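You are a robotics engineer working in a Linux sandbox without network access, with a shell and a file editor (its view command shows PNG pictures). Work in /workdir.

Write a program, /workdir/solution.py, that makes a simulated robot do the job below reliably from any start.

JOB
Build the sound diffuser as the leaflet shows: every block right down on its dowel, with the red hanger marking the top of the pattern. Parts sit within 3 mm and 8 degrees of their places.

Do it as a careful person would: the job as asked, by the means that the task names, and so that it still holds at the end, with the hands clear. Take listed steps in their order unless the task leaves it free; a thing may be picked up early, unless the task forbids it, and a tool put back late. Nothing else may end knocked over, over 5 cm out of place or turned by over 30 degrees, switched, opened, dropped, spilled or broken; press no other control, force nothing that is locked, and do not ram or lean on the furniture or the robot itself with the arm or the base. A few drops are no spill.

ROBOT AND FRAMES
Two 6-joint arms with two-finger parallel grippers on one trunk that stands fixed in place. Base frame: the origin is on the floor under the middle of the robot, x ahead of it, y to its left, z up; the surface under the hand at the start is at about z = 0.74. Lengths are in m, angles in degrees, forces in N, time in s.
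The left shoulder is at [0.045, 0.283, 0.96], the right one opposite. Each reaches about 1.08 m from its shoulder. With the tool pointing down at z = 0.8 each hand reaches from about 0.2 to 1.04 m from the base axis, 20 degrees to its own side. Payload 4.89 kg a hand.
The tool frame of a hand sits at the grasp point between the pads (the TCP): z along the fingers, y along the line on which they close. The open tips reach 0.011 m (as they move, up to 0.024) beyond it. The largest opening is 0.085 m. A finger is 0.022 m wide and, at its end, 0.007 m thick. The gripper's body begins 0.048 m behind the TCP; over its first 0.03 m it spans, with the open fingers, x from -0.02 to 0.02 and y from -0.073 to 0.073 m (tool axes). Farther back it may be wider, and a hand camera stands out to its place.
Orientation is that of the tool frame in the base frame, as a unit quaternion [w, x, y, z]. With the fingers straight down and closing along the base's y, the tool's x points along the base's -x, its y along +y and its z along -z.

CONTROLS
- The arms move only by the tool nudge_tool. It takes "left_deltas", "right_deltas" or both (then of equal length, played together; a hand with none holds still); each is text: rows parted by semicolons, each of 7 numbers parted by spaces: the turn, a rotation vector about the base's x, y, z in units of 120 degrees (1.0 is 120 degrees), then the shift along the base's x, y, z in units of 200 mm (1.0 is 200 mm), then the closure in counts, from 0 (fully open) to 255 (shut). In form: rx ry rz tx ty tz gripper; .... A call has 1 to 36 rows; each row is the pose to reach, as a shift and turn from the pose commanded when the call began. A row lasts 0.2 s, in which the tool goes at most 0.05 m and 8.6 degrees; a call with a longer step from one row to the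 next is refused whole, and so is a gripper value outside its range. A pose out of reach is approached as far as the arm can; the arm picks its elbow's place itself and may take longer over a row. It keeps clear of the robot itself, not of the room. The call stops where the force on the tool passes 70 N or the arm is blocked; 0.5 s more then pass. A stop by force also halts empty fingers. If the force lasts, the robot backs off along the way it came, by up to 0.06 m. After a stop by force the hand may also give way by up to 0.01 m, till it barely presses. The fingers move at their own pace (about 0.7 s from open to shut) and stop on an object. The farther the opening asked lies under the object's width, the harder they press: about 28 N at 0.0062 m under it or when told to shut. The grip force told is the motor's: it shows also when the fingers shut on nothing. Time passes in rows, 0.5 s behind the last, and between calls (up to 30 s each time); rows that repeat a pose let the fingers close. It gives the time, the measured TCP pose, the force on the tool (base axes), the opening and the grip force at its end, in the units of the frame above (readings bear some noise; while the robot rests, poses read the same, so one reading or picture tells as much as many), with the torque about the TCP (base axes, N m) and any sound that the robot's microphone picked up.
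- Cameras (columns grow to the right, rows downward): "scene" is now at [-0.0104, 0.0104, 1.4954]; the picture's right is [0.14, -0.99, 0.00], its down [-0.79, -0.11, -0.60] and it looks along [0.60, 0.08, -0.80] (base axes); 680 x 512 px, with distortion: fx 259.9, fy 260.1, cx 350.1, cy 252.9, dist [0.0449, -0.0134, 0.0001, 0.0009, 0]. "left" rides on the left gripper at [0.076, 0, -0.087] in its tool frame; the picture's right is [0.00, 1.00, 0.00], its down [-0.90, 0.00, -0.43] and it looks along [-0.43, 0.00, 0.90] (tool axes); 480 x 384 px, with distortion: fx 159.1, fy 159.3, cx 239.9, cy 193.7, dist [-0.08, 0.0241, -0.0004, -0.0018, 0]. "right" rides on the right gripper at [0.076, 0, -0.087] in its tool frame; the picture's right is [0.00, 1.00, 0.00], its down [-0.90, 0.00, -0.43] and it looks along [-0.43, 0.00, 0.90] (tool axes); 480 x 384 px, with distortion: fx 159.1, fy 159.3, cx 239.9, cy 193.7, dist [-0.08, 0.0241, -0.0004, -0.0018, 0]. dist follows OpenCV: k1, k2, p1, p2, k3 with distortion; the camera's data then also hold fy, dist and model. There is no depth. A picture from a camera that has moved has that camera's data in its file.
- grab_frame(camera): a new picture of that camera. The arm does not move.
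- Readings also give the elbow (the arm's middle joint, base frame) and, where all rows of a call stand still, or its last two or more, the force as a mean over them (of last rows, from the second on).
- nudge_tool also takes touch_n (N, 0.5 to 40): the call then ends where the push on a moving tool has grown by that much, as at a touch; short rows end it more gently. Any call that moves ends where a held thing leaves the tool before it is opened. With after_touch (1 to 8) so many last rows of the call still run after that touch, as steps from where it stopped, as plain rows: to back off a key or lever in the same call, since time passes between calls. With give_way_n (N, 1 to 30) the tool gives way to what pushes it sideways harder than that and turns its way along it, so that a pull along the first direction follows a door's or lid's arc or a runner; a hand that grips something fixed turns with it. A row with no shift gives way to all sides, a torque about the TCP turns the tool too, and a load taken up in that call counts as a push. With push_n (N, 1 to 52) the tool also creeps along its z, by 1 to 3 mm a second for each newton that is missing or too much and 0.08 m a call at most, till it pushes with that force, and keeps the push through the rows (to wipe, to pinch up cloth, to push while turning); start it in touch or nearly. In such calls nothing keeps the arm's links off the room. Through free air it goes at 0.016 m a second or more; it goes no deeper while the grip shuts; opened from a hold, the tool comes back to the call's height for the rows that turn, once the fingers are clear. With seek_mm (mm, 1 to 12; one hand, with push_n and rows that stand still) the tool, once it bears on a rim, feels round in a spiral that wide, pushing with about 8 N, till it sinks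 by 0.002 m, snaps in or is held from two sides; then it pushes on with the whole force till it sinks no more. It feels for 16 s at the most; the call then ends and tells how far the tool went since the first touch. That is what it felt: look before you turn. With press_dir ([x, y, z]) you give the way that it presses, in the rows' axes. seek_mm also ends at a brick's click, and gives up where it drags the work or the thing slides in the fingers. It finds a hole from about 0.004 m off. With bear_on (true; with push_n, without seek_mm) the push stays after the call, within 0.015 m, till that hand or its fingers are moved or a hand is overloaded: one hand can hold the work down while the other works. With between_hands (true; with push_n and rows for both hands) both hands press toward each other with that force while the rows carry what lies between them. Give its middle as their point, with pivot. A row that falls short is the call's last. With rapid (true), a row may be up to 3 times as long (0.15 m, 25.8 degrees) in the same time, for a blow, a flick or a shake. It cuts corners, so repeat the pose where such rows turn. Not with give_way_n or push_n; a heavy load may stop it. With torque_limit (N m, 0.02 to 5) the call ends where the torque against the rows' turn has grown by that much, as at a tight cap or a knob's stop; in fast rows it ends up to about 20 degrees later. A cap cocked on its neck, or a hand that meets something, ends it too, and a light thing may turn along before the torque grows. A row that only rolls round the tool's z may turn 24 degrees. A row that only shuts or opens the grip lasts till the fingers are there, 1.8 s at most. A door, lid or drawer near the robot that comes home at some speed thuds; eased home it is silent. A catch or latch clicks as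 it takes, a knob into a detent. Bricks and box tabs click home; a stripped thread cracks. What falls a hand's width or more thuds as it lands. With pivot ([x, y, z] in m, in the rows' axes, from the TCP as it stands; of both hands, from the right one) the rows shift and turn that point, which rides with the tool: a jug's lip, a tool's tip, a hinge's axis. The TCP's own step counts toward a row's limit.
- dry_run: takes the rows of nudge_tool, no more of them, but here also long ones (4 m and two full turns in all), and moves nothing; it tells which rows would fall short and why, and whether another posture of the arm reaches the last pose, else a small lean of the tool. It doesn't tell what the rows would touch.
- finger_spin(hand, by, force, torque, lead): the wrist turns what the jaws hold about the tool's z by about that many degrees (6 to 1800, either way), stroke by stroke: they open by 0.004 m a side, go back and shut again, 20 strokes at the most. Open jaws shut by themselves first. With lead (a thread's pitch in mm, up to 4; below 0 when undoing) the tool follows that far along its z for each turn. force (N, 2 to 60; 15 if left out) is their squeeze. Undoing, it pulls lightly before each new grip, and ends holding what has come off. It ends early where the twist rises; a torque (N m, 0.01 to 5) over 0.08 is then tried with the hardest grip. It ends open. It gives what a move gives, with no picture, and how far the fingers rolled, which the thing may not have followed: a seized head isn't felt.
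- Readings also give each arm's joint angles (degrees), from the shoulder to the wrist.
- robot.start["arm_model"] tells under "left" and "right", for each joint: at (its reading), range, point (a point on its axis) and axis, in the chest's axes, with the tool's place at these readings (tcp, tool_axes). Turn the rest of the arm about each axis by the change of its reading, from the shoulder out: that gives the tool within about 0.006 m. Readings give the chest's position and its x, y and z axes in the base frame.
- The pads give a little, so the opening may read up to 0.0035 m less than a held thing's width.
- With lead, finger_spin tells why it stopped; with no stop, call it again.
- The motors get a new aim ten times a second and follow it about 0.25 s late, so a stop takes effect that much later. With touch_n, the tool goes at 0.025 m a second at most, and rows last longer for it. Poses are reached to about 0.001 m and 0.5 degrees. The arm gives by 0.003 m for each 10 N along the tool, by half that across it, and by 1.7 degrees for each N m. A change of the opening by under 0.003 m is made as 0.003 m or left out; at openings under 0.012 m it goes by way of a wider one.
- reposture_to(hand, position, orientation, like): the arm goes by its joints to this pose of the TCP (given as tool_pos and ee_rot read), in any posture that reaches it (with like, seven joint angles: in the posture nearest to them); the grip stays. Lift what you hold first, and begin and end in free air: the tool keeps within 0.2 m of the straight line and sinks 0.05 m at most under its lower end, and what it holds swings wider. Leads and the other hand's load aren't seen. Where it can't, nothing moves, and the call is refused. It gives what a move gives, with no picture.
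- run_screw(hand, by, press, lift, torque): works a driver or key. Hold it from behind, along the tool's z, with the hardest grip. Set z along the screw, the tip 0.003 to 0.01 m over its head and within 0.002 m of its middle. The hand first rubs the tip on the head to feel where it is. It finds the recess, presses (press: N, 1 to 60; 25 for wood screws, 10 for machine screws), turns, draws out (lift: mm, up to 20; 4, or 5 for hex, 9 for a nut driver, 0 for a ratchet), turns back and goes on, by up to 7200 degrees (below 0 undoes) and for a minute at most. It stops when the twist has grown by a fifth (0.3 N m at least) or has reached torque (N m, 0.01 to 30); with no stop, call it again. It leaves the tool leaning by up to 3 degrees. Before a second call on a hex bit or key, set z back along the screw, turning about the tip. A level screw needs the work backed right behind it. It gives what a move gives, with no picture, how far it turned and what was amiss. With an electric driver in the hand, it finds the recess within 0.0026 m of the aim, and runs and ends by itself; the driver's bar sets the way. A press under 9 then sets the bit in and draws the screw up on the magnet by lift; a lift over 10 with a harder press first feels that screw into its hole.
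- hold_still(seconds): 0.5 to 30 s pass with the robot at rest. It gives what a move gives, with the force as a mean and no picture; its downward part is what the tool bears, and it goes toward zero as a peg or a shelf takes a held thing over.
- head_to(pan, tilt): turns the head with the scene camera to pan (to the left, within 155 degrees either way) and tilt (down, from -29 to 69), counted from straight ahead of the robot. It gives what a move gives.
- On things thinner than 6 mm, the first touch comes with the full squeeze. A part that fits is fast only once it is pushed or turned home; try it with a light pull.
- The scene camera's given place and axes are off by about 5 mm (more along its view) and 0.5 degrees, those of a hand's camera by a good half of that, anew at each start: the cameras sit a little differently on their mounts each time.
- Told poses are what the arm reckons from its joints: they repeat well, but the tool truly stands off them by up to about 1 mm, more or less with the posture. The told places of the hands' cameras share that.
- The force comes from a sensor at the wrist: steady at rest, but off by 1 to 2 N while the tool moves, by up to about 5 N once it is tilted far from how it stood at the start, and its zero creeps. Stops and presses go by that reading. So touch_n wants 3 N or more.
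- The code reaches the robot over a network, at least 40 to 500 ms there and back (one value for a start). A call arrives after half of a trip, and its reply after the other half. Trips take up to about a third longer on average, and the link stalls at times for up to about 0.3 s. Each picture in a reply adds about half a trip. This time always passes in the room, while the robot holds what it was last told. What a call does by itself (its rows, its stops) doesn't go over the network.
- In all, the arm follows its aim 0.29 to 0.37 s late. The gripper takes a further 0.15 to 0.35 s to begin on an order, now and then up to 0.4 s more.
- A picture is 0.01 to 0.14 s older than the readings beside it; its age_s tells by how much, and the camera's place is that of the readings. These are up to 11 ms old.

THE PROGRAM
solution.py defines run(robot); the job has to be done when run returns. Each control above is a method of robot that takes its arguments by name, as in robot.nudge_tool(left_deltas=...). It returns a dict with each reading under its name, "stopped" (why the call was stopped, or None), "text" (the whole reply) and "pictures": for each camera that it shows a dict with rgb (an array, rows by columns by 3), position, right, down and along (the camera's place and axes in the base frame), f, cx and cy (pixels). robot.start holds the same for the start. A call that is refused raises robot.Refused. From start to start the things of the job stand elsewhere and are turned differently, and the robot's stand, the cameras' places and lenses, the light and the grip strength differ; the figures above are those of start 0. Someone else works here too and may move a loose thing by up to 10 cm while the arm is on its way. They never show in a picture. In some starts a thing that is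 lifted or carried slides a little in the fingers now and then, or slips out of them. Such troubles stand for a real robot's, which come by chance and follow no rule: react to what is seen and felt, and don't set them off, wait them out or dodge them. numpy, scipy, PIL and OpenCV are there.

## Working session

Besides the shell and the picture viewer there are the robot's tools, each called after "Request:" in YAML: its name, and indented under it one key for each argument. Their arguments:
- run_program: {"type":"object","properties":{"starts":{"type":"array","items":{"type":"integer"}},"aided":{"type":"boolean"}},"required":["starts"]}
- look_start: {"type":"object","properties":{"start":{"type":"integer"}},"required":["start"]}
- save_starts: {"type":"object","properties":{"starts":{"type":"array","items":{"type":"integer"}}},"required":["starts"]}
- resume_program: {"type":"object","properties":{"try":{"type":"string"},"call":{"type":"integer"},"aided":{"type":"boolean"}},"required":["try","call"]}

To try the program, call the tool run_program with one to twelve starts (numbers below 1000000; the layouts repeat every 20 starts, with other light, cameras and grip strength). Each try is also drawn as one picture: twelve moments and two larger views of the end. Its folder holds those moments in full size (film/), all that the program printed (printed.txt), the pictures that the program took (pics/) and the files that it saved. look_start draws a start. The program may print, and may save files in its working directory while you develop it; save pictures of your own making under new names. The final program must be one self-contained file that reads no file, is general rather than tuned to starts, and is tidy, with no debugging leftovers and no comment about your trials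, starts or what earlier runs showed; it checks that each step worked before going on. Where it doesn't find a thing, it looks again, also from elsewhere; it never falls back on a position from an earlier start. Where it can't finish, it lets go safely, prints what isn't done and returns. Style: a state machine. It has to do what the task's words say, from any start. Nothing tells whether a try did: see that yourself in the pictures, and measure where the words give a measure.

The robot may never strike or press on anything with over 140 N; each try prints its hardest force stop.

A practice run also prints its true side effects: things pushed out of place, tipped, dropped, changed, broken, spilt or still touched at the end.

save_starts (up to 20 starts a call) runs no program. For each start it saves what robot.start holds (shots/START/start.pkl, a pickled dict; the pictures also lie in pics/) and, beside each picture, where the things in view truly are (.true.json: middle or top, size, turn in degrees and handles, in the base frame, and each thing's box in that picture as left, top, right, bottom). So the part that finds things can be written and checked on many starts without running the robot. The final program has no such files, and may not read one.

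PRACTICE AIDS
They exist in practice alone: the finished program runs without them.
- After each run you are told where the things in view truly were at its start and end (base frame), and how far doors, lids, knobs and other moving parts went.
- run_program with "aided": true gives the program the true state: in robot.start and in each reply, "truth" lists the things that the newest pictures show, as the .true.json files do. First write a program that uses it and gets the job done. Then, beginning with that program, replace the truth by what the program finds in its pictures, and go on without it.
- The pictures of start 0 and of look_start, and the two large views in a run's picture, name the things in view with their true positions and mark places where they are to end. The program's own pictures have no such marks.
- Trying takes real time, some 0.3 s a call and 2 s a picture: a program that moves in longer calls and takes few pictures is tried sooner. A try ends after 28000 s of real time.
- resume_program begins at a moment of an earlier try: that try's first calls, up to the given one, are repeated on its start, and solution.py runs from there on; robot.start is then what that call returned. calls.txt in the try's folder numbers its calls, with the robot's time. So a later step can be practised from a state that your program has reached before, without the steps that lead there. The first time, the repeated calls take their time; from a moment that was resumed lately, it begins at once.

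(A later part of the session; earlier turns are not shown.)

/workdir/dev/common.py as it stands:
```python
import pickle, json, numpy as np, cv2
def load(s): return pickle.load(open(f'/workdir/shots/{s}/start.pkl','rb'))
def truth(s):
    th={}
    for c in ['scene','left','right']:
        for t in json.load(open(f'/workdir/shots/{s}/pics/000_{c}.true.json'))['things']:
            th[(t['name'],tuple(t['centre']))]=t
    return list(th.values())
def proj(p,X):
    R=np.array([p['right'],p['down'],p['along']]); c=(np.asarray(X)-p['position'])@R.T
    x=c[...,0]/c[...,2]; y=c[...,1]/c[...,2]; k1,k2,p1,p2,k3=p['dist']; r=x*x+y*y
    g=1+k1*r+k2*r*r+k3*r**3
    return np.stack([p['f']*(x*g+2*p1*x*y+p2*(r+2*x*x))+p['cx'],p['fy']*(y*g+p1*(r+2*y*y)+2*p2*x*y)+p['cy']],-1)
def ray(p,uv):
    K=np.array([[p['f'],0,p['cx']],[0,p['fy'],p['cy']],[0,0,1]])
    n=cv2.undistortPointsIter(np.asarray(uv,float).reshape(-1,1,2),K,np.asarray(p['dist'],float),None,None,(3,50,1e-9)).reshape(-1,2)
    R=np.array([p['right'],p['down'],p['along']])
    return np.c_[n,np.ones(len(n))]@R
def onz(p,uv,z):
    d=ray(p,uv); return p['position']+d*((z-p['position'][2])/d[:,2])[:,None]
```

Request:
run_program:
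  starts: [3,8,7,5,11,1]
  aided: true

```text
start 3: the program ran to its end; ended at 37 s after 23 calls; force stops 0; side effects: none; picture: runs/007_start3/film.png
truly, at the start (base frame, m): diffuser board middle [0.765, -0.005, 0.756], turned -41.0 degrees; diffuser block middle [0.518, -0.062, 0.752], turned 21.0 degrees; diffuser block middle [0.766, -0.309, 0.752], turned -25.0 degrees; diffuser block middle [0.911, -0.163, 0.752], turned -50.0 degrees; diffuser block middle [0.534, 0.105, 0.752], turned -77.0 degrees; diffuser block middle [0.653, -0.194, 0.765], turned -5.0 degrees; diffuser block middle [0.498, 0.042, 0.765], turned 124.0 degrees; diffuser block middle [0.881, -0.29, 0.765], turned 135.0 degrees; diffuser block middle [0.59, 0.169, 0.765], turned -168.0 degrees; diffuser block middle [0.573, 0.012, 0.777], turned -157.0 degrees; diffuser block middle [0.836, -0.14, 0.777], turned -77.0 degrees; diffuser block middle [0.93, -0.237, 0.777], turned -66.0 degrees; diffuser block middle [0.644, 0.223, 0.777], turned -141.0 degrees; diffuser block middle [0.652, 0.085, 0.79], turned -51.0 degrees; diffuser block middle [0.699, 0.187, 0.79], turned -64.0 degrees; diffuser block middle [0.915, -0.074, 0.79], turned 36.0 degrees
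truly, at the end (base frame, m): diffuser board middle [0.765, -0.005, 0.756], turned -41.0 degrees; diffuser block middle [0.518, -0.062, 0.752], turned 21.0 degrees; diffuser block middle [0.911, -0.163, 0.752], turned -50.0 degrees; diffuser block middle [0.534, 0.105, 0.752], turned -77.0 degrees; diffuser block middle [0.653, -0.194, 0.765], turned -5.0 degrees; diffuser block middle [0.498, 0.042, 0.765], turned 124.0 degrees; diffuser block middle [0.881, -0.29, 0.765], turned 135.0 degrees; diffuser block middle [0.59, 0.169, 0.765], turned -168.0 degrees; diffuser block middle [0.573, 0.012, 0.777], turned -157.0 degrees; diffuser block middle [0.836, -0.14, 0.777], turned -77.0 degrees; diffuser block middle [0.93, -0.237, 0.777], turned -66.0 degrees; diffuser block middle [0.644, 0.223, 0.777], turned -141.0 degrees; diffuser block middle [0.652, 0.085, 0.79], turned -51.0 degrees; diffuser block middle [0.699, 0.187, 0.79], turned -64.0 degrees; diffuser block middle [0.915, -0.074, 0.79], turned 36.0 degrees; diffuser block middle [1.015, -0.133, 0.79], turned -74.0 degrees
leftaway t 2.7 rt 2.6 err [ 0.5 -0.4 -0.3] [-0.11 -0.34  0.  ] F [-0.1, 0.1, 0.1] T [-0.02, -0.01, -0.01] gap 0.0853 0.1 stop None []
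rightaway t 4.9 rt 1.2 err [-0.1  0.   0. ] [-0.   -0.11 -0.  ] F [0.1, 0.4, -0.3] T [-0.06, 0.02, -0.02] gap 0.0853 0.1 stop None []
look scene scene rt 1.0
survey t 8.5 rt 2.1 err [-46.7 -16.7   5.3] [-0.06 -0.15 -4.4 ] F [-0.2, 0.1, 0.1] T [-0.02, -0.02, -0.01] gap 0.0853 0.0 stop None []
look right survey rt 0.7
survey t 10.9 rt 1.3 err [-0.4 -0.4  0.9] [-0.15  0.06  0.03] F [0.1, 1.1, 0.2] T [-0.14, 0.02, -0.01] gap 0.0853 0.0 stop None []
look right survey rt 0.9
survey t 13.4 rt 1.4 err [0.2 0.  0.3] [ 0.26 -0.02  0.03] F [0.2, 0.3, 0.0] T [-0.04, 0.04, -0.01] gap 0.0853 0.1 stop None []
look right survey rt 0.6
leaf t 15.8 rt 1.1 err [-0.  -0.1 -0.2] [-0.06 -0.18  0.16] F [-0.1, 0.5, 0.8] T [-0.11, 0.03, -0.01] gap 0.0853 0.0 stop None []
look right leaf rt 0.7
cal t 18.1 rt 1.6 err [-0.1 -0.1 -0.5] [ 0.    0.   -0.08] F [0.4, 0.2, 0.3] T [-0.02, 0.05, 0.0] gap 0.0853 0.1 stop None []
look right cal rt 0.7
cal t 21.9 rt 2.1 err [-0.1  0.4  0.2] [-0.06  0.15  0.08] F [0.1, 0.0, 0.5] T [-0.01, 0.02, -0.01] gap 0.0853 0.1 stop None []
look right cal rt 1.2
cal t 25.6 rt 2.5 err [ 0.2 -0.1  0.1] [-0.2  -0.36 -0.23] F [0.1, 0.1, -0.1] T [-0.03, 0.03, 0.0] gap 0.0853 0.1 stop None []
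look right cal rt 1.9
cal t 29.2 rt 2.0 err [-0.2  0.2  0.3] [0.04 0.11 0.08] F [0.3, -0.1, -0.4] T [0.0, 0.05, -0.01] gap 0.0853 0.0 stop None []
look right cal rt 1.0
cal t 33.0 rt 1.8 err [-0.  -0.  -0.4] [-0.17 -0.19  0.03] F [0.1, 0.2, 0.4] T [-0.01, 0.01, 0.0] gap 0.0853 0.1 stop None []
look right cal rt 0.6
cal t 36.9 rt 2.1 err [ 0.6 -0.3  0. ] [-0.17  0.19 -0.18] F [0.7, 0.2, -0.1] T [-0.03, 0.1, 0.0] gap 0.0853 0.1 stop None []
look right cal rt 1.0

start 8: the program ran to its end; ended at 34 s after 23 calls; force stops 0; side effects: none; picture: runs/007_start8/film.png
truly, at the start (base frame, m): diffuser board middle [0.644, 0.017, 0.756], turned -45.0 degrees; diffuser block middle [0.477, -0.063, 0.752], turned 6.0 degrees; diffuser block middle [0.727, -0.305, 0.752], turned -51.0 degrees; diffuser block middle [0.557, -0.115, 0.752], turned 111.0 degrees; diffuser block middle [0.368, 0.06, 0.752], turned 98.0 degrees; diffuser block middle [0.686, -0.247, 0.765], turned 163.0 degrees; diffuser block middle [0.396, 0.155, 0.765], turned 160.0 degrees; diffuser block middle [0.815, -0.146, 0.765], turned -71.0 degrees; diffuser block middle [0.52, 0.265, 0.765], turned 115.0 degrees; diffuser block middle [0.476, 0.087, 0.777], turned -151.0 degrees; diffuser block middle [0.763, -0.09, 0.777], turned 179.0 degrees; diffuser block middle [0.964, -0.148, 0.777], turned -15.0 degrees; diffuser block middle [0.6, 0.317, 0.777], turned 77.0 degrees; diffuser block middle [0.541, 0.125, 0.79], turned -72.0 degrees; diffuser block middle [0.602, 0.188, 0.79], turned -56.0 degrees; diffuser block middle [0.837, -0.067, 0.79], turned 64.0 degrees
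truly, at the end (base frame, m): diffuser board middle [0.644, 0.017, 0.756], turned -45.0 degrees; diffuser block middle [0.477, -0.063, 0.752], turned 6.0 degrees; diffuser block middle [0.727, -0.305, 0.752], turned -51.0 degrees; diffuser block middle [0.557, -0.115, 0.752], turned 111.0 degrees; diffuser block middle [0.368, 0.06, 0.752], turned 98.0 degrees; diffuser block middle [0.686, -0.247, 0.765], turned 163.0 degrees; diffuser block middle [0.396, 0.155, 0.765], turned 160.0 degrees; diffuser block middle [0.815, -0.146, 0.765], turned -71.0 degrees; diffuser block middle [0.52, 0.265, 0.765], turned 115.0 degrees; diffuser block middle [0.476, 0.087, 0.777], turned -151.0 degrees; diffuser block middle [0.763, -0.09, 0.777], turned 179.0 degrees; diffuser block middle [0.964, -0.148, 0.777], turned -15.0 degrees; diffuser block middle [0.6, 0.317, 0.777], turned 77.0 degrees; diffuser block middle [0.541, 0.125, 0.79], turned -72.0 degrees; diffuser block middle [0.602, 0.188, 0.79], turned -56.0 degrees; diffuser block middle [0.837, -0.067, 0.79], turned 64.0 degrees
leftaway t 2.3 rt 2.2 err [-0.2 -0.8 -0.3] [-0.11 -0.34  0.  ] F [-0.2, -0.2, 0.3] T [0.05, -0.02, 0.0] gap 0.0851 0.1 stop None []
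rightaway t 4.4 rt 1.4 err [ 0.   0.  -0.5] [ 0.   -0.23 -0.  ] F [0.1, 0.2, -0.3] T [-0.02, 0.03, 0.01] gap 0.0851 0.1 stop None []
look scene scene rt 1.0
survey t 7.6 rt 1.8 err [-0.5  0.2  0.4] [-0.24  0.27 -0.08] F [0.0, 0.5, -0.5] T [-0.06, -0.01, 0.0] gap 0.0851 0.0 stop None []
look right survey rt 0.6
survey t 9.9 rt 1.5 err [ 0.4 -0.6  0.1] [-0.24  0.27 -0.08] F [0.2, -0.4, -0.3] T [0.06, 0.01, -0.01] gap 0.0851 0.1 stop None []
look right survey rt 0.9
survey t 12.1 rt 1.4 err [ 0.1  0.2 -0.1] [ 0.18 -0.42 -0.08] F [0.2, 0.1, -0.4] T [0.02, 0.03, 0.01] gap 0.0851 0.3 stop None []
look right survey rt 0.6
leaf t 14.3 rt 1.5 err [-0.3 -0.1  0.4] [-0.2   0.01  0.38] F [0.7, -1.2, -0.9] T [0.17, 0.06, 0.07] gap 0.0851 0.1 stop None []
look right leaf rt 0.6
cal t 16.3 rt 1.7 err [ 0.4  0.2 -0.7] [ 0.04 -0.11 -0.08] F [0.4, -0.1, 0.1] T [0.02, 0.06, 0.01] gap 0.0851 0.1 stop None []
look right cal rt 1.1
cal t 19.9 rt 1.9 err [ 0.1  0.  -0.3] [-0.11  0.04 -0.03] F [0.0, 0.2, -0.3] T [-0.03, -0.02, 0.01] gap 0.0851 0.0 stop None []
look right cal rt 0.6
cal t 23.1 rt 2.1 err [-0.4 -0.3  0.1] [ 0.11 -0.2   0.03] F [0.5, -0.2, -0.4] T [0.02, 0.08, 0.0] gap 0.0851 0.0 stop None []
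look right cal rt 2.3
cal t 26.4 rt 2.0 err [0.3 0.3 0.7] [ 0.06 -0.15 -0.03] F [-0.1, -0.2, -0.3] T [0.0, -0.02, -0.01] gap 0.0851 0.0 stop None []
look right cal rt 0.7
cal t 30.0 rt 2.4 err [0.3 0.4 0.3] [ 0.24 -0.27 -0.33] F [0.1, -0.2, -0.2] T [0.03, 0.0, 0.0] gap 0.0851 0.1 stop None []
look right cal rt 1.0
cal t 33.9 rt 2.4 err [-0.5 -0.4 -0.7] [-0.11  0.04 -0.03] F [-0.1, -0.1, 0.5] T [0.0, -0.03, 0.01] gap 0.0851 0.0 stop None []
look right cal rt 0.6

start 7: the program ran to its end; ended at 34 s after 23 calls; force stops 0; side effects: none; picture: runs/007_start7/film.png
truly, at the start (base frame, m): diffuser board middle [0.674, -0.043, 0.756], turned -44.0 degrees; diffuser block middle [0.468, -0.077, 0.752], turned 123.0 degrees; diffuser block middle [0.638, -0.241, 0.752], turned -22.0 degrees; diffuser block middle [0.763, -0.159, 0.752], turned -16.0 degrees; diffuser block middle [0.376, 0.032, 0.752], turned 36.0 degrees; diffuser block middle [0.766, -0.247, 0.765], turned 138.0 degrees; diffuser block middle [0.454, 0.055, 0.765], turned -13.0 degrees; diffuser block middle [0.865, -0.287, 0.765], turned -11.0 degrees; diffuser block middle [0.533, 0.194, 0.765], turned -113.0 degrees; diffuser block middle [0.516, 0.013, 0.777], turned -128.0 degrees; diffuser block middle [0.824, -0.108, 0.777], turned 102.0 degrees; diffuser block middle [0.863, -0.173, 0.777], turned 19.0 degrees; diffuser block middle [0.587, 0.244, 0.777], turned 147.0 degrees; diffuser block middle [0.561, 0.11, 0.79], turned -45.0 degrees; diffuser block middle [0.622, 0.149, 0.79], turned 113.0 degrees; diffuser block middle [0.878, -0.053, 0.79], turned -31.0 degrees
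truly, at the end (base frame, m): diffuser board middle [0.674, -0.043, 0.756], turned -44.0 degrees; diffuser block middle [0.468, -0.077, 0.752], turned 123.0 degrees; diffuser block middle [0.638, -0.241, 0.752], turned -22.0 degrees; diffuser block middle [0.763, -0.159, 0.752], turned -16.0 degrees; diffuser block middle [0.376, 0.032, 0.752], turned 36.0 degrees; diffuser block middle [0.766, -0.247, 0.765], turned 138.0 degrees; diffuser block middle [0.454, 0.055, 0.765], turned -13.0 degrees; diffuser block middle [0.865, -0.287, 0.765], turned -11.0 degrees; diffuser block middle [0.533, 0.194, 0.765], turned -113.0 degrees; diffuser block middle [0.516, 0.013, 0.777], turned -128.0 degrees; diffuser block middle [0.824, -0.108, 0.777], turned 102.0 degrees; diffuser block middle [0.863, -0.173, 0.777], turned 19.0 degrees; diffuser block middle [0.587, 0.244, 0.777], turned 147.0 degrees; diffuser block middle [0.561, 0.11, 0.79], turned -45.0 degrees; diffuser block middle [0.622, 0.149, 0.79], turned 113.0 degrees; diffuser block middle [0.878, -0.053, 0.79], turned -31.0 degrees
leftaway t 2.5 rt 1.4 err [ 0.  -1.  -0.4] [-0.11 -0.34  0.  ] F [0.3, 0.0, -0.3] T [0.0, 0.07, -0.01] gap 0.0853 0.1 stop None []
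rightaway t 3.9 rt 0.7 err [-0.4  0.3 -0.6] [ 0.   -0.11 -0.  ] F [0.6, -0.6, -0.2] T [0.09, 0.1, 0.02] gap 0.0853 0.1 stop None []
look scene scene rt 1.9
survey t 7.2 rt 2.0 err [-0.3 -0.3  0.2] [-0.28  0.38  0.03] F [-0.4, -0.4, 0.6] T [0.05, -0.05, 0.02] gap 0.0853 0.0 stop None []
look right survey rt 0.6
survey t 9.5 rt 1.5 err [ 0.7 -0.3  0.7] [ 0.09 -0.21 -0.23] F [-0.3, -0.1, -0.4] T [0.02, -0.04, 0.01] gap 0.0853 0.1 stop None []
look right survey rt 1.6
survey t 11.8 rt 1.4 err [-0.5  0.3 -0.7] [ 0.09 -0.21 -0.08] F [0.7, -0.6, 0.3] T [0.08, 0.1, 0.03] gap 0.0853 0.1 stop None []
look right survey rt 0.6
leaf t 14.1 rt 1.3 err [ 0.3 -0.2  0.6] [-0.03 -0.04  0.29] F [-0.3, 0.0, -0.9] T [0.0, 0.02, 0.01] gap 0.0853 0.1 stop None []
look right leaf rt 0.6
cal t 16.1 rt 1.3 err [-0.2 -0.   0. ] [-0.19  0.17 -0.08] F [0.1, -0.6, 0.1] T [0.09, 0.02, 0.02] gap 0.0853 0.1 stop None []
look right cal rt 0.9
cal t 19.8 rt 1.9 err [0.3 0.  0.1] [-0.04 -0.11 -0.03] F [-0.3, 0.2, 0.2] T [-0.03, -0.04, 0.01] gap 0.0853 0.0 stop None []
look right cal rt 0.6
cal t 23.1 rt 2.0 err [ 0.4  0.4 -0.4] [ 0.21 -0.15  0.03] F [-0.5, 0.3, -0.9] T [-0.03, -0.06, 0.0] gap 0.0853 0.0 stop None []
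look right cal rt 2.2
cal t 26.4 rt 2.2 err [-0.9 -0.2 -0.2] [-0.09 -0.21  0.23] F [-0.2, -0.1, -0.3] T [0.02, -0.02, 0.02] gap 0.0853 0.0 stop None []
look right cal rt 0.6
cal t 30.1 rt 2.3 err [ 0.  -0.5  0.3] [-0.02 -0.26 -0.08] F [0.0, 0.2, 0.2] T [-0.03, 0.0, 0.0] gap 0.0853 0.0 stop None []
look right cal rt 1.0
cal t 33.8 rt 2.4 err [0.4 0.5 0.3] [-0.09 -0.21 -0.28] F [-0.3, -0.4, 0.5] T [0.05, -0.03, 0.03] gap 0.0853 0.0 stop None []
look right cal rt 0.8

start 5: the program ran to its end; ended at 43 s after 23 calls; force stops 0; side effects: none; picture: runs/007_start5/film.png
truly, at the start (base frame, m): diffuser board middle [0.692, -0.001, 0.756], turned -45.0 degrees; diffuser block middle [0.512, -0.084, 0.752], turned -27.0 degrees; diffuser block middle [0.738, -0.31, 0.752], turned 128.0 degrees; diffuser block middle [0.755, -0.139, 0.752], turned 14.0 degrees; diffuser block middle [0.466, -0.018, 0.752], turned 2.0 degrees; diffuser block middle [0.671, -0.249, 0.765], turned -67.0 degrees; diffuser block middle [0.445, 0.117, 0.765], turned -120.0 degrees; diffuser block middle [0.9, -0.232, 0.765], turned -78.0 degrees; diffuser block middle [0.509, 0.163, 0.765], turned -45.0 degrees; diffuser block middle [0.52, 0.036, 0.777], turned -78.0 degrees; diffuser block middle [0.814, -0.096, 0.777], turned 60.0 degrees; diffuser block middle [0.826, -0.206, 0.777], turned -43.0 degrees; diffuser block middle [0.549, 0.207, 0.777], turned -136.0 degrees; diffuser block middle [0.589, 0.099, 0.79], turned 123.0 degrees; diffuser block middle [0.664, 0.156, 0.79], turned 136.0 degrees; diffuser block middle [0.9, -0.121, 0.79], turned -29.0 degrees
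truly, at the end (base frame, m): diffuser board middle [0.692, -0.001, 0.756], turned -45.0 degrees; diffuser block middle [0.512, -0.084, 0.752], turned -27.0 degrees; diffuser block middle [0.738, -0.31, 0.752], turned 128.0 degrees; diffuser block middle [0.755, -0.139, 0.752], turned 14.0 degrees; diffuser block middle [0.466, -0.018, 0.752], turned 2.0 degrees; diffuser block middle [0.671, -0.249, 0.765], turned -67.0 degrees; diffuser block middle [0.445, 0.117, 0.765], turned -120.0 degrees; diffuser block middle [0.9, -0.232, 0.765], turned -78.0 degrees; diffuser block middle [0.509, 0.163, 0.765], turned -45.0 degrees; diffuser block middle [0.52, 0.036, 0.777], turned -78.0 degrees; diffuser block middle [0.814, -0.096, 0.777], turned 60.0 degrees; diffuser block middle [0.826, -0.206, 0.777], turned -43.0 degrees; diffuser block middle [0.549, 0.207, 0.777], turned -136.0 degrees; diffuser block middle [0.589, 0.099, 0.79], turned 123.0 degrees; diffuser block middle [0.664, 0.156, 0.79], turned 136.0 degrees; diffuser block middle [0.9, -0.121, 0.79], turned -29.0 degrees
leftaway t 2.5 rt 2.0 err [ 0.7 -0.4 -0.1] [-0.11 -0.34  0.  ] F [0.0, 0.0, 0.0] T [0.01, -0.01, 0.0] gap 0.0853 0.1 stop None []
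rightaway t 4.6 rt 1.2 err [ 0.   0.2 -0.1] [ 0.23 -0.23  0.  ] F [0.1, 0.0, 0.2] T [-0.01, 0.02, 0.0] gap 0.0853 0.0 stop None []
look scene scene rt 1.5
survey t 8.7 rt 2.2 err [ 0.3 -0.1  0.2] [-0.42 -0.18  0.03] F [0.1, 0.1, 0.4] T [0.0, 0.0, 0.01] gap 0.0853 0.1 stop None []
look right survey rt 0.7
survey t 12.0 rt 1.8 err [-0.1  0.3 -0.2] [0.08 0.41 0.03] F [0.4, 0.0, 0.2] T [0.02, 0.05, 0.0] gap 0.0853 0.1 stop None []
look right survey rt 1.1
survey t 15.0 rt 1.4 err [ 0.1 -0.9  0.5] [ 0.04 -0.11 -0.08] F [0.1, 0.2, 0.1] T [-0.01, 0.01, 0.0] gap 0.0853 0.0 stop None []
look right survey rt 0.7
leaf t 18.1 rt 1.7 err [ 0.1 -0.2  0.1] [ 0.   -0.27  0.04] F [0.4, 0.0, 0.4] T [-0.01, 0.11, 0.0] gap 0.0853 0.0 stop None []
look right leaf rt 1.1
cal t 20.9 rt 2.1 err [-0.4  0.5 -1. ] [0.12 0.3  0.03] F [-0.4, -0.3, 0.5] T [0.05, -0.07, 0.01] gap 0.0853 0.0 stop None []
look right cal rt 0.8
cal t 25.4 rt 2.4 err [0.7 0.6 0.5] [-0.23  0.34 -0.18] F [-0.4, 0.3, 0.1] T [-0.04, -0.06, 0.0] gap 0.0853 0.0 stop None []
look right cal rt 1.2
cal t 29.6 rt 2.4 err [-0.2 -0.3  0.3] [-0.1  -0.05  0.18] F [0.0, 0.0, -0.1] T [0.02, 0.0, 0.01] gap 0.0853 0.1 stop None []
look right cal rt 1.9
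cal t 33.6 rt 2.7 err [-0.2 -0.2 -0.8] [ 0.06 -0.15 -0.28] F [-0.6, 0.0, -0.2] T [0.0, -0.1, 0.0] gap 0.0853 0.1 stop None []
look right cal rt 1.2
cal t 38.0 rt 2.7 err [-0.4 -0.5  0.3] [ 0.09 -0.21  0.03] F [-0.6, 0.1, 0.2] T [0.0, -0.09, 0.01] gap 0.0853 0.2 stop None []
look right cal rt 0.8
cal t 42.5 rt 2.9 err [ 0.3 -0.   0. ] [-0.41 -0.08 -0.03] F [-0.3, -0.3, 0.4] T [0.06, -0.06, 0.01] gap 0.0853 0.2 stop None []
look right cal rt 1.2

start 11: the program ran to its end; ended at 36 s after 23 calls; force stops 0; side effects: none; picture: runs/007_start11/film.png
truly, at the start (base frame, m): diffuser board middle [0.601, -0.009, 0.756], turned -135.0 degrees; diffuser block middle [0.397, -0.024, 0.752], turned -51.0 degrees; diffuser block middle [0.706, -0.273, 0.752], turned 141.0 degrees; diffuser block middle [0.76, -0.196, 0.752], turned 131.0 degrees; diffuser block middle [0.351, 0.044, 0.752], turned 75.0 degrees; diffuser block middle [0.617, -0.225, 0.765], turned -104.0 degrees; diffuser block middle [0.385, 0.136, 0.765], turned 48.0 degrees; diffuser block middle [0.784, -0.303, 0.765], turned 179.0 degrees; diffuser block middle [0.463, 0.224, 0.765], turned -63.0 degrees; diffuser block middle [0.447, 0.078, 0.777], turned -93.0 degrees; diffuser block middle [0.785, -0.106, 0.777], turned -37.0 degrees; diffuser block middle [0.841, -0.2, 0.777], turned 42.0 degrees; diffuser block middle [0.537, 0.278, 0.777], turned -32.0 degrees; diffuser block middle [0.526, 0.14, 0.79], turned 135.0 degrees; diffuser block middle [0.66, 0.145, 0.79], turned -141.0 degrees; diffuser block middle [0.826, -0.06, 0.79], turned 44.0 degrees
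truly, at the end (base frame, m): diffuser board middle [0.601, -0.009, 0.756], turned -135.0 degrees; diffuser block middle [0.397, -0.024, 0.752], turned -51.0 degrees; diffuser block middle [0.706, -0.273, 0.752], turned 141.0 degrees; diffuser block middle [0.76, -0.196, 0.752], turned 131.0 degrees; diffuser block middle [0.351, 0.044, 0.752], turned 75.0 degrees; diffuser block middle [0.617, -0.225, 0.765], turned -104.0 degrees; diffuser block middle [0.385, 0.136, 0.765], turned 48.0 degrees; diffuser block middle [0.784, -0.303, 0.765], turned 179.0 degrees; diffuser block middle [0.463, 0.224, 0.765], turned -63.0 degrees; diffuser block middle [0.447, 0.078, 0.777], turned -93.0 degrees; diffuser block middle [0.785, -0.106, 0.777], turned -37.0 degrees; diffuser block middle [0.841, -0.2, 0.777], turned 42.0 degrees; diffuser block middle [0.537, 0.278, 0.777], turned -32.0 degrees; diffuser block middle [0.526, 0.14, 0.79], turned 135.0 degrees; diffuser block middle [0.66, 0.145, 0.79], turned -141.0 degrees; diffuser block middle [0.826, -0.06, 0.79], turned 44.0 degrees
leftaway t 2.7 rt 1.8 err [-0.4 -1.1 -0.3] [-0.11 -0.34  0.  ] F [0.4, -0.1, -0.1] T [0.03, 0.05, -0.01] gap 0.0853 0.0 stop None []
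rightaway t 4.5 rt 1.1 err [-0.6 -0.5 -0.4] [ 0.11 -0.23 -0.  ] F [-0.3, -0.1, 0.5] T [0.0, -0.03, -0.01] gap 0.0853 0.1 stop None []
look scene scene rt 0.9
survey t 7.8 rt 1.6 err [0.1 0.4 0.4] [-0.51  0.04  0.03] F [-0.5, -0.4, 0.2] T [0.05, -0.08, 0.01] gap 0.0853 0.0 stop None []
look right survey rt 0.6
survey t 10.3 rt 1.6 err [ 0.6 -0.3  0.2] [ 0.17  0.19 -0.08] F [0.1, -0.9, 0.2] T [0.13, 0.01, 0.0] gap 0.0853 0.1 stop None []
look right survey rt 1.0
survey t 12.7 rt 1.7 err [-0.5  0.4 -0.1] [ 0.17  0.19 -0.08] F [-0.5, -0.2, 0.1] T [0.04, -0.06, 0.02] gap 0.0853 0.1 stop None []
look right survey rt 0.7
leaf t 15.2 rt 1.8 err [-0.2 -0.1  0.2] [-0.21 -0.48  0.2 ] F [-1.9, 0.0, -0.6] T [-0.02, -0.29, -0.05] gap 0.0853 0.0 stop None []
look right leaf rt 0.6
cal t 17.4 rt 2.1 err [ 0.1 -0.1 -0.3] [ 0.19 -0.17 -0.44] F [-0.3, -0.3, 0.2] T [0.04, -0.05, 0.02] gap 0.0853 0.2 stop None []
look right cal rt 0.7
cal t 21.3 rt 2.4 err [-0.  -0.2  0.5] [ 0.11 -0.04 -0.03] F [-0.7, -0.3, 0.1] T [0.03, -0.1, 0.01] gap 0.0853 0.0 stop None []
look right cal rt 0.9
cal t 24.8 rt 1.7 err [ 1.  -0.  -0.6] [ 0.16 -0.31  0.44] F [0.2, -0.7, -0.5] T [0.11, 0.05, 0.0] gap 0.0853 0.1 stop None []
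look right cal rt 1.2
cal t 28.2 rt 1.6 err [-0.2  0.1  0.1] [-0.11  0.04 -0.18] F [-0.3, -0.4, 0.1] T [0.05, -0.03, 0.01] gap 0.0853 0.0 stop None []
look right cal rt 1.0
cal t 32.1 rt 1.6 err [-0.3  0.2  0.3] [ 0.    0.   -0.08] F [-0.1, -0.3, -0.2] T [0.02, -0.01, 0.0] gap 0.0853 0.2 stop None []
look right cal rt 0.6
cal t 35.9 rt 1.7 err [-0.6 -0.4 -0.2] [-0.15 -0.06 -0.28] F [-0.2, -0.3, 0.8] T [0.04, -0.01, 0.01] gap 0.0853 0.1 stop None []
look right cal rt 1.0

start 1: the program ran to its end; ended at 45 s after 23 calls; force stops 0; side effects: none; picture: runs/007_start1/film.png
truly, at the start (base frame, m): diffuser board middle [0.648, -0.039, 0.756], turned -49.0 degrees; diffuser block middle [0.409, -0.066, 0.752], turned 48.0 degrees; diffuser block middle [0.741, -0.364, 0.752], turned -159.0 degrees; diffuser block middle [0.543, -0.244, 0.752], turned -46.0 degrees; diffuser block middle [0.304, 0.013, 0.752], turned 162.0 degrees; diffuser block middle [0.641, -0.263, 0.765], turned -120.0 degrees; diffuser block middle [0.427, 0.017, 0.765], turned -158.0 degrees; diffuser block middle [0.829, -0.264, 0.765], turned -66.0 degrees; diffuser block middle [0.436, 0.119, 0.765], turned 11.0 degrees; diffuser block middle [0.497, -0.154, 0.777], turned 14.0 degrees; diffuser block middle [0.747, -0.141, 0.777], turned -43.0 degrees; diffuser block middle [0.923, -0.25, 0.777], turned -128.0 degrees; diffuser block middle [0.508, 0.171, 0.777], turned 140.0 degrees; diffuser block middle [0.531, 0.046, 0.79], turned -18.0 degrees; diffuser block middle [0.599, 0.13, 0.79], turned -63.0 degrees; diffuser block middle [0.803, -0.097, 0.79], turned -67.0 degrees
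truly, at the end (base frame, m): diffuser board middle [0.648, -0.039, 0.756], turned -49.0 degrees; diffuser block middle [0.409, -0.066, 0.752], turned 48.0 degrees; diffuser block middle [0.741, -0.364, 0.752], turned -159.0 degrees; diffuser block middle [0.543, -0.244, 0.752], turned -46.0 degrees; diffuser block middle [0.304, 0.013, 0.752], turned 162.0 degrees; diffuser block middle [0.641, -0.263, 0.765], turned -120.0 degrees; diffuser block middle [0.427, 0.017, 0.765], turned -158.0 degrees; diffuser block middle [0.829, -0.264, 0.765], turned -66.0 degrees; diffuser block middle [0.436, 0.119, 0.765], turned 11.0 degrees; diffuser block middle [0.497, -0.154, 0.777], turned 14.0 degrees; diffuser block middle [0.747, -0.141, 0.777], turned -43.0 degrees; diffuser block middle [0.923, -0.25, 0.777], turned -128.0 degrees; diffuser block middle [0.508, 0.171, 0.777], turned 140.0 degrees; diffuser block middle [0.531, 0.046, 0.79], turned -18.0 degrees; diffuser block middle [0.599, 0.13, 0.79], turned -63.0 degrees; diffuser block middle [0.803, -0.097, 0.79], turned -67.0 degrees
leftaway t 2.9 rt 1.5 err [ 0.1 -0.6 -0.1] [-0.11 -0.34  0.  ] F [0.3, 0.8, -0.1] T [-0.11, 0.07, -0.02] gap 0.0851 0.1 stop None []
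rightaway t 4.9 rt 1.6 err [0.  0.2 0.4] [ 0.11 -0.23  0.  ] F [-0.5, 0.6, -0.5] T [-0.07, -0.06, 0.0] gap 0.0851 0.0 stop None []
look scene scene rt 1.1
survey t 8.9 rt 2.2 err [-0.4  0.  -0.4] [-0.36 -0.03  0.03] F [-0.8, 0.4, 0.0] T [-0.06, -0.12, -0.02] gap 0.0851 0.1 stop None []
look right survey rt 0.8
survey t 12.2 rt 1.7 err [ 0.4 -0.3  0. ] [ 0.12  0.3  -0.08] F [0.1, -0.1, -0.7] T [0.03, 0.0, -0.01] gap 0.0851 0.0 stop None []
look right survey rt 1.1
survey t 15.5 rt 1.4 err [-0.2  0.2  0.3] [-0.02 -0.26 -0.08] F [-1.2, -0.7, 0.0] T [0.11, -0.18, 0.01] gap 0.0851 0.1 stop None []
look right survey rt 0.8
leaf t 18.8 rt 1.7 err [-0.3 -0.5 -0.2] [-0.09 -0.04  0.02] F [-0.6, 0.6, -1.9] T [-0.01, -0.15, -0.05] gap 0.0851 0.1 stop None []
look right leaf rt 1.2
cal t 21.7 rt 1.2 err [0.2 0.4 0. ] [0.17 0.19 0.03] F [-0.2, -0.2, 0.2] T [0.04, -0.04, -0.01] gap 0.0851 0.1 stop None []
look right cal rt 0.8
cal t 26.3 rt 1.7 err [-0.3  0.5 -0.2] [ 0.11 -0.04 -0.03] F [-0.4, 0.2, 0.2] T [-0.05, -0.06, -0.01] gap 0.0851 0.0 stop None []
look right cal rt 1.0
cal t 30.6 rt 2.2 err [ 0.2 -0.2  0.4] [-0.    0.26  0.03] F [-0.4, 0.2, -0.3] T [-0.01, -0.07, -0.01] gap 0.0851 0.1 stop None []
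look right cal rt 1.1
cal t 34.8 rt 3.1 err [ 0.3 -0.  -0.2] [ 0.04  0.11 -0.03] F [-0.6, 0.4, -0.6] T [-0.07, -0.09, -0.01] gap 0.0851 0.1 stop None []
look right cal rt 1.1
cal t 39.5 rt 3.3 err [ 0.3 -0.   0. ] [-0.04  0.11  0.03] F [-0.8, 0.1, -0.3] T [-0.02, -0.12, -0.02] gap 0.0851 0.1 stop None []
look right cal rt 0.8
cal t 44.1 rt 2.2 err [-0.6 -0.3 -0.2] [ 0.    0.   -0.03] F [-0.3, -0.7, 0.3] T [0.11, -0.05, 0.01] gap 0.0851 0.1 stop None []
look right cal rt 0.9
```

```bash
cd /workdir; python3 - <<'E'
import cv2,pickle,numpy as np
rows=[]
for s in [3,8,7,5]:
    log=pickle.load(open(f'runs/007_start{s}/log.pkl','rb')); P=[r['pictures']['right']['rgb'][:300,:,::-1] for t,r in log if 'right' in r.get('pictures',{})]
    rows.append(np.hstack([P[0],P[1],P[2],P[3]]))
cv2.imwrite('pics/a.png',np.vstack(rows))
E
```

```text
(no output)
```

View /workdir/pics/a.png

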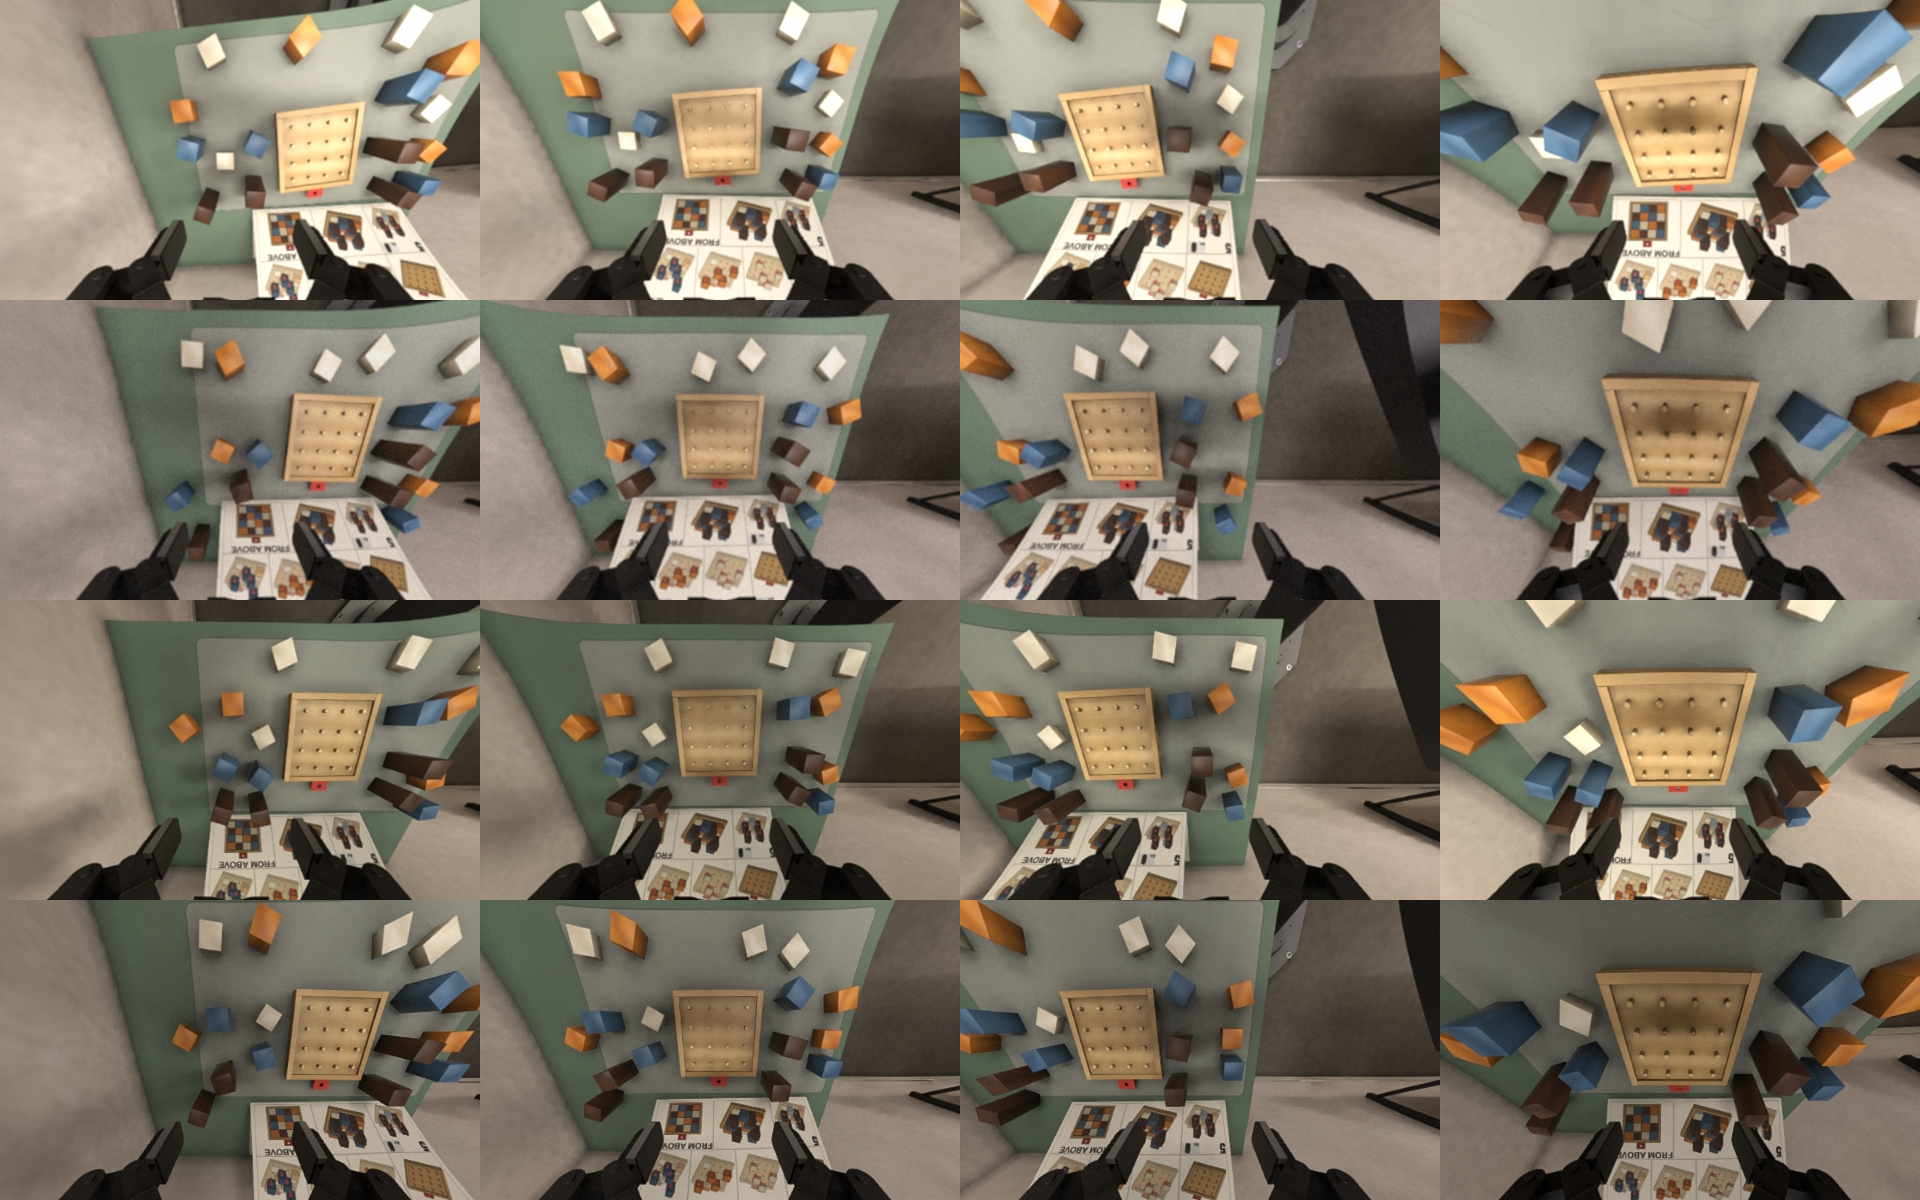

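```bash
cd /workdir; cat > dev/protos.py <<'E'
import sys; sys.path.insert(0,'/workdir/dev')
from common import *
def rz(a): return np.array([[np.cos(a),-np.sin(a),0],[np.sin(a),np.cos(a),0],[0,0,1]])
def corners(c,size,yaw):
    S=np.array([[x,y,z] for x in(-.5,.5) for y in(-.5,.5) for z in(-.5,.5)])*size
    return S@rz(np.radians(yaw)).T+c
data={k:[] for k in ['25','50','75','100','wood','red','mat','green']}
pics=[]
for s in range(20):
    d=load(s); pics+=[(truth(s),d['pictures'][c]) for c in['left','right']]
for run in ['007_start3','007_start8','007_start7','007_start5','007_start11','007_start1','004_start0']:
    for t,r in pickle.load(open(f'/workdir/runs/{run}/log.pkl','rb')):
        if 'right' in r.get('pictures',{}) and t in('survey','leaf','cal','hover','hover2'): pics+=[(truth(int(run.split('start')[1])),r['pictures']['right'])]*(3 if 'hover' in t else 1)
for th,p in pics:
    im=cv2.GaussianBlur(p['rgb'].astype(np.float32),(0,0),.8); lab=np.zeros(im.shape[:2],np.uint8)
    b=th[0]; R=rz(np.radians(b['yaw'])); bc=np.array(b['centre'])-R@[0,.014,0]
    items=[(corners(t['centre'],t['size'],t['yaw']),str(int(round(t['size'][2]*1000)))) for t in th[1:]]
    items=[(corners(bc+R@[0,.107,.007],[.04,.028,.001],b['yaw']),'red'),(corners(bc,[.185,.185,.026],b['yaw']),'wood')]+sorted(items,key=lambda i:-np.linalg.norm(i[0].mean(0)-p['position']))
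    for i,(X,k) in enumerate(items):
        if ((X-p['position'])@p['along']).min()<0.04: continue
        cv2.fillConvexPoly(lab,cv2.convexHull(proj(p,X).clip(-900,1500).round().astype(np.int32)),i+1)
    bu,bv=(bc[0]-bc[1])/2**.5,(bc[0]+bc[1])/2**.5
    def plane(u0,u1):
        u,v=np.meshgrid(np.arange(u0,u1,.004)+bu,np.arange(-.14,.1,.004)+bv)
        X=np.stack([(u+v)/2**.5,(v-u)/2**.5,u*0+.74],-1).reshape(-1,3); X=X[(X-p['position'])@p['along']>.06]
        m=proj(p,X).round().astype(int)
        m=m[(m[:,0]>0)&(m[:,0]<480)&(m[:,1]>0)&(m[:,1]<205)]
        m=m[cv2.dilate(lab,np.ones((7,7)))[m[:,1],m[:,0]]==0]; return im[m[:,1],m[:,0]]
    px=plane(-.22,.2)
    if len(px)<200: continue
    ref=np.median(px,0); ref*=np.percentile(px[:,1],65)/ref[1]
    def add(k,x,n=300):
        x=x[x.max(1)<250]
        if len(x): data[k].append(x[np.random.randint(len(x),size=min(n,len(x)))]/ref)
    add('mat',px); g=plane(.27,.36); add('green',g[(g/ref)[:,0]<.92*(g/ref)[:,1]])
    for i,(X,k) in enumerate(items):
        m=cv2.erode((lab==i+1).astype(np.uint8),np.ones((3,3) if k=='red' else (7,7)))>0; m[205:]=0
        x=im[m]
        if k=='red': x=x[x[:,0]>1.8*x[:,1]]
        add(k,x,500 if k=='wood' else 100)
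for k,n in [('mat',4),('green',3),('wood',5),('red',2),('25',6),('50',7),('75',6),('100',7)]:
    x=np.log(np.concatenate(data[k])+.03); F=np.c_[(x[:,0]-x[:,1])/.04,(x[:,1]-x[:,2])/.06,x[:,1]/.18].astype(np.float32)
    _,l,c=cv2.kmeans(F,n,None,(3,100,.01),5,cv2.KMEANS_PP_CENTERS); l=l.ravel()
    print(k,[(tuple(int(v) for v in (np.exp(np.median(x[l==j],0))-.03)*100),int(100*np.mean(l==j))) for j in np.argsort(-c[:,2])])
E
python3 dev/protos.py
```

```text
mat [((103, 103, 103), 42), ((92, 92, 92), 36), ((78, 78, 77), 16), ((61, 60, 59), 4)]
green [((78, 89, 82), 39), ((70, 80, 74), 38), ((62, 69, 64), 22)]
wood [((147, 123, 97), 31), ((137, 111, 84), 35), ((120, 99, 79), 15), ((109, 86, 63), 14), ((84, 63, 41), 3)]
red [((127, 62, 60), 39), ((133, 52, 48), 60)]
25 [((182, 171, 167), 32), ((148, 147, 149), 13), ((148, 139, 133), 21), ((109, 101, 95), 11), ((82, 75, 68), 12), ((60, 55, 48), 8)]
50 [((146, 102, 68), 14), ((147, 96, 56), 21), ((153, 95, 48), 19), ((85, 81, 68), 2), ((92, 54, 24), 21), ((69, 42, 21), 15), ((59, 39, 25), 5)]
75 [((76, 93, 119), 19), ((63, 83, 112), 24), ((37, 50, 67), 19), ((42, 45, 50), 4), ((33, 42, 54), 19), ((27, 33, 39), 11)]
100 [((86, 72, 71), 10), ((70, 55, 52), 14), ((63, 45, 39), 14), ((38, 33, 31), 7), ((39, 25, 19), 21), ((32, 25, 21), 13), ((33, 24, 19), 18)]
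```

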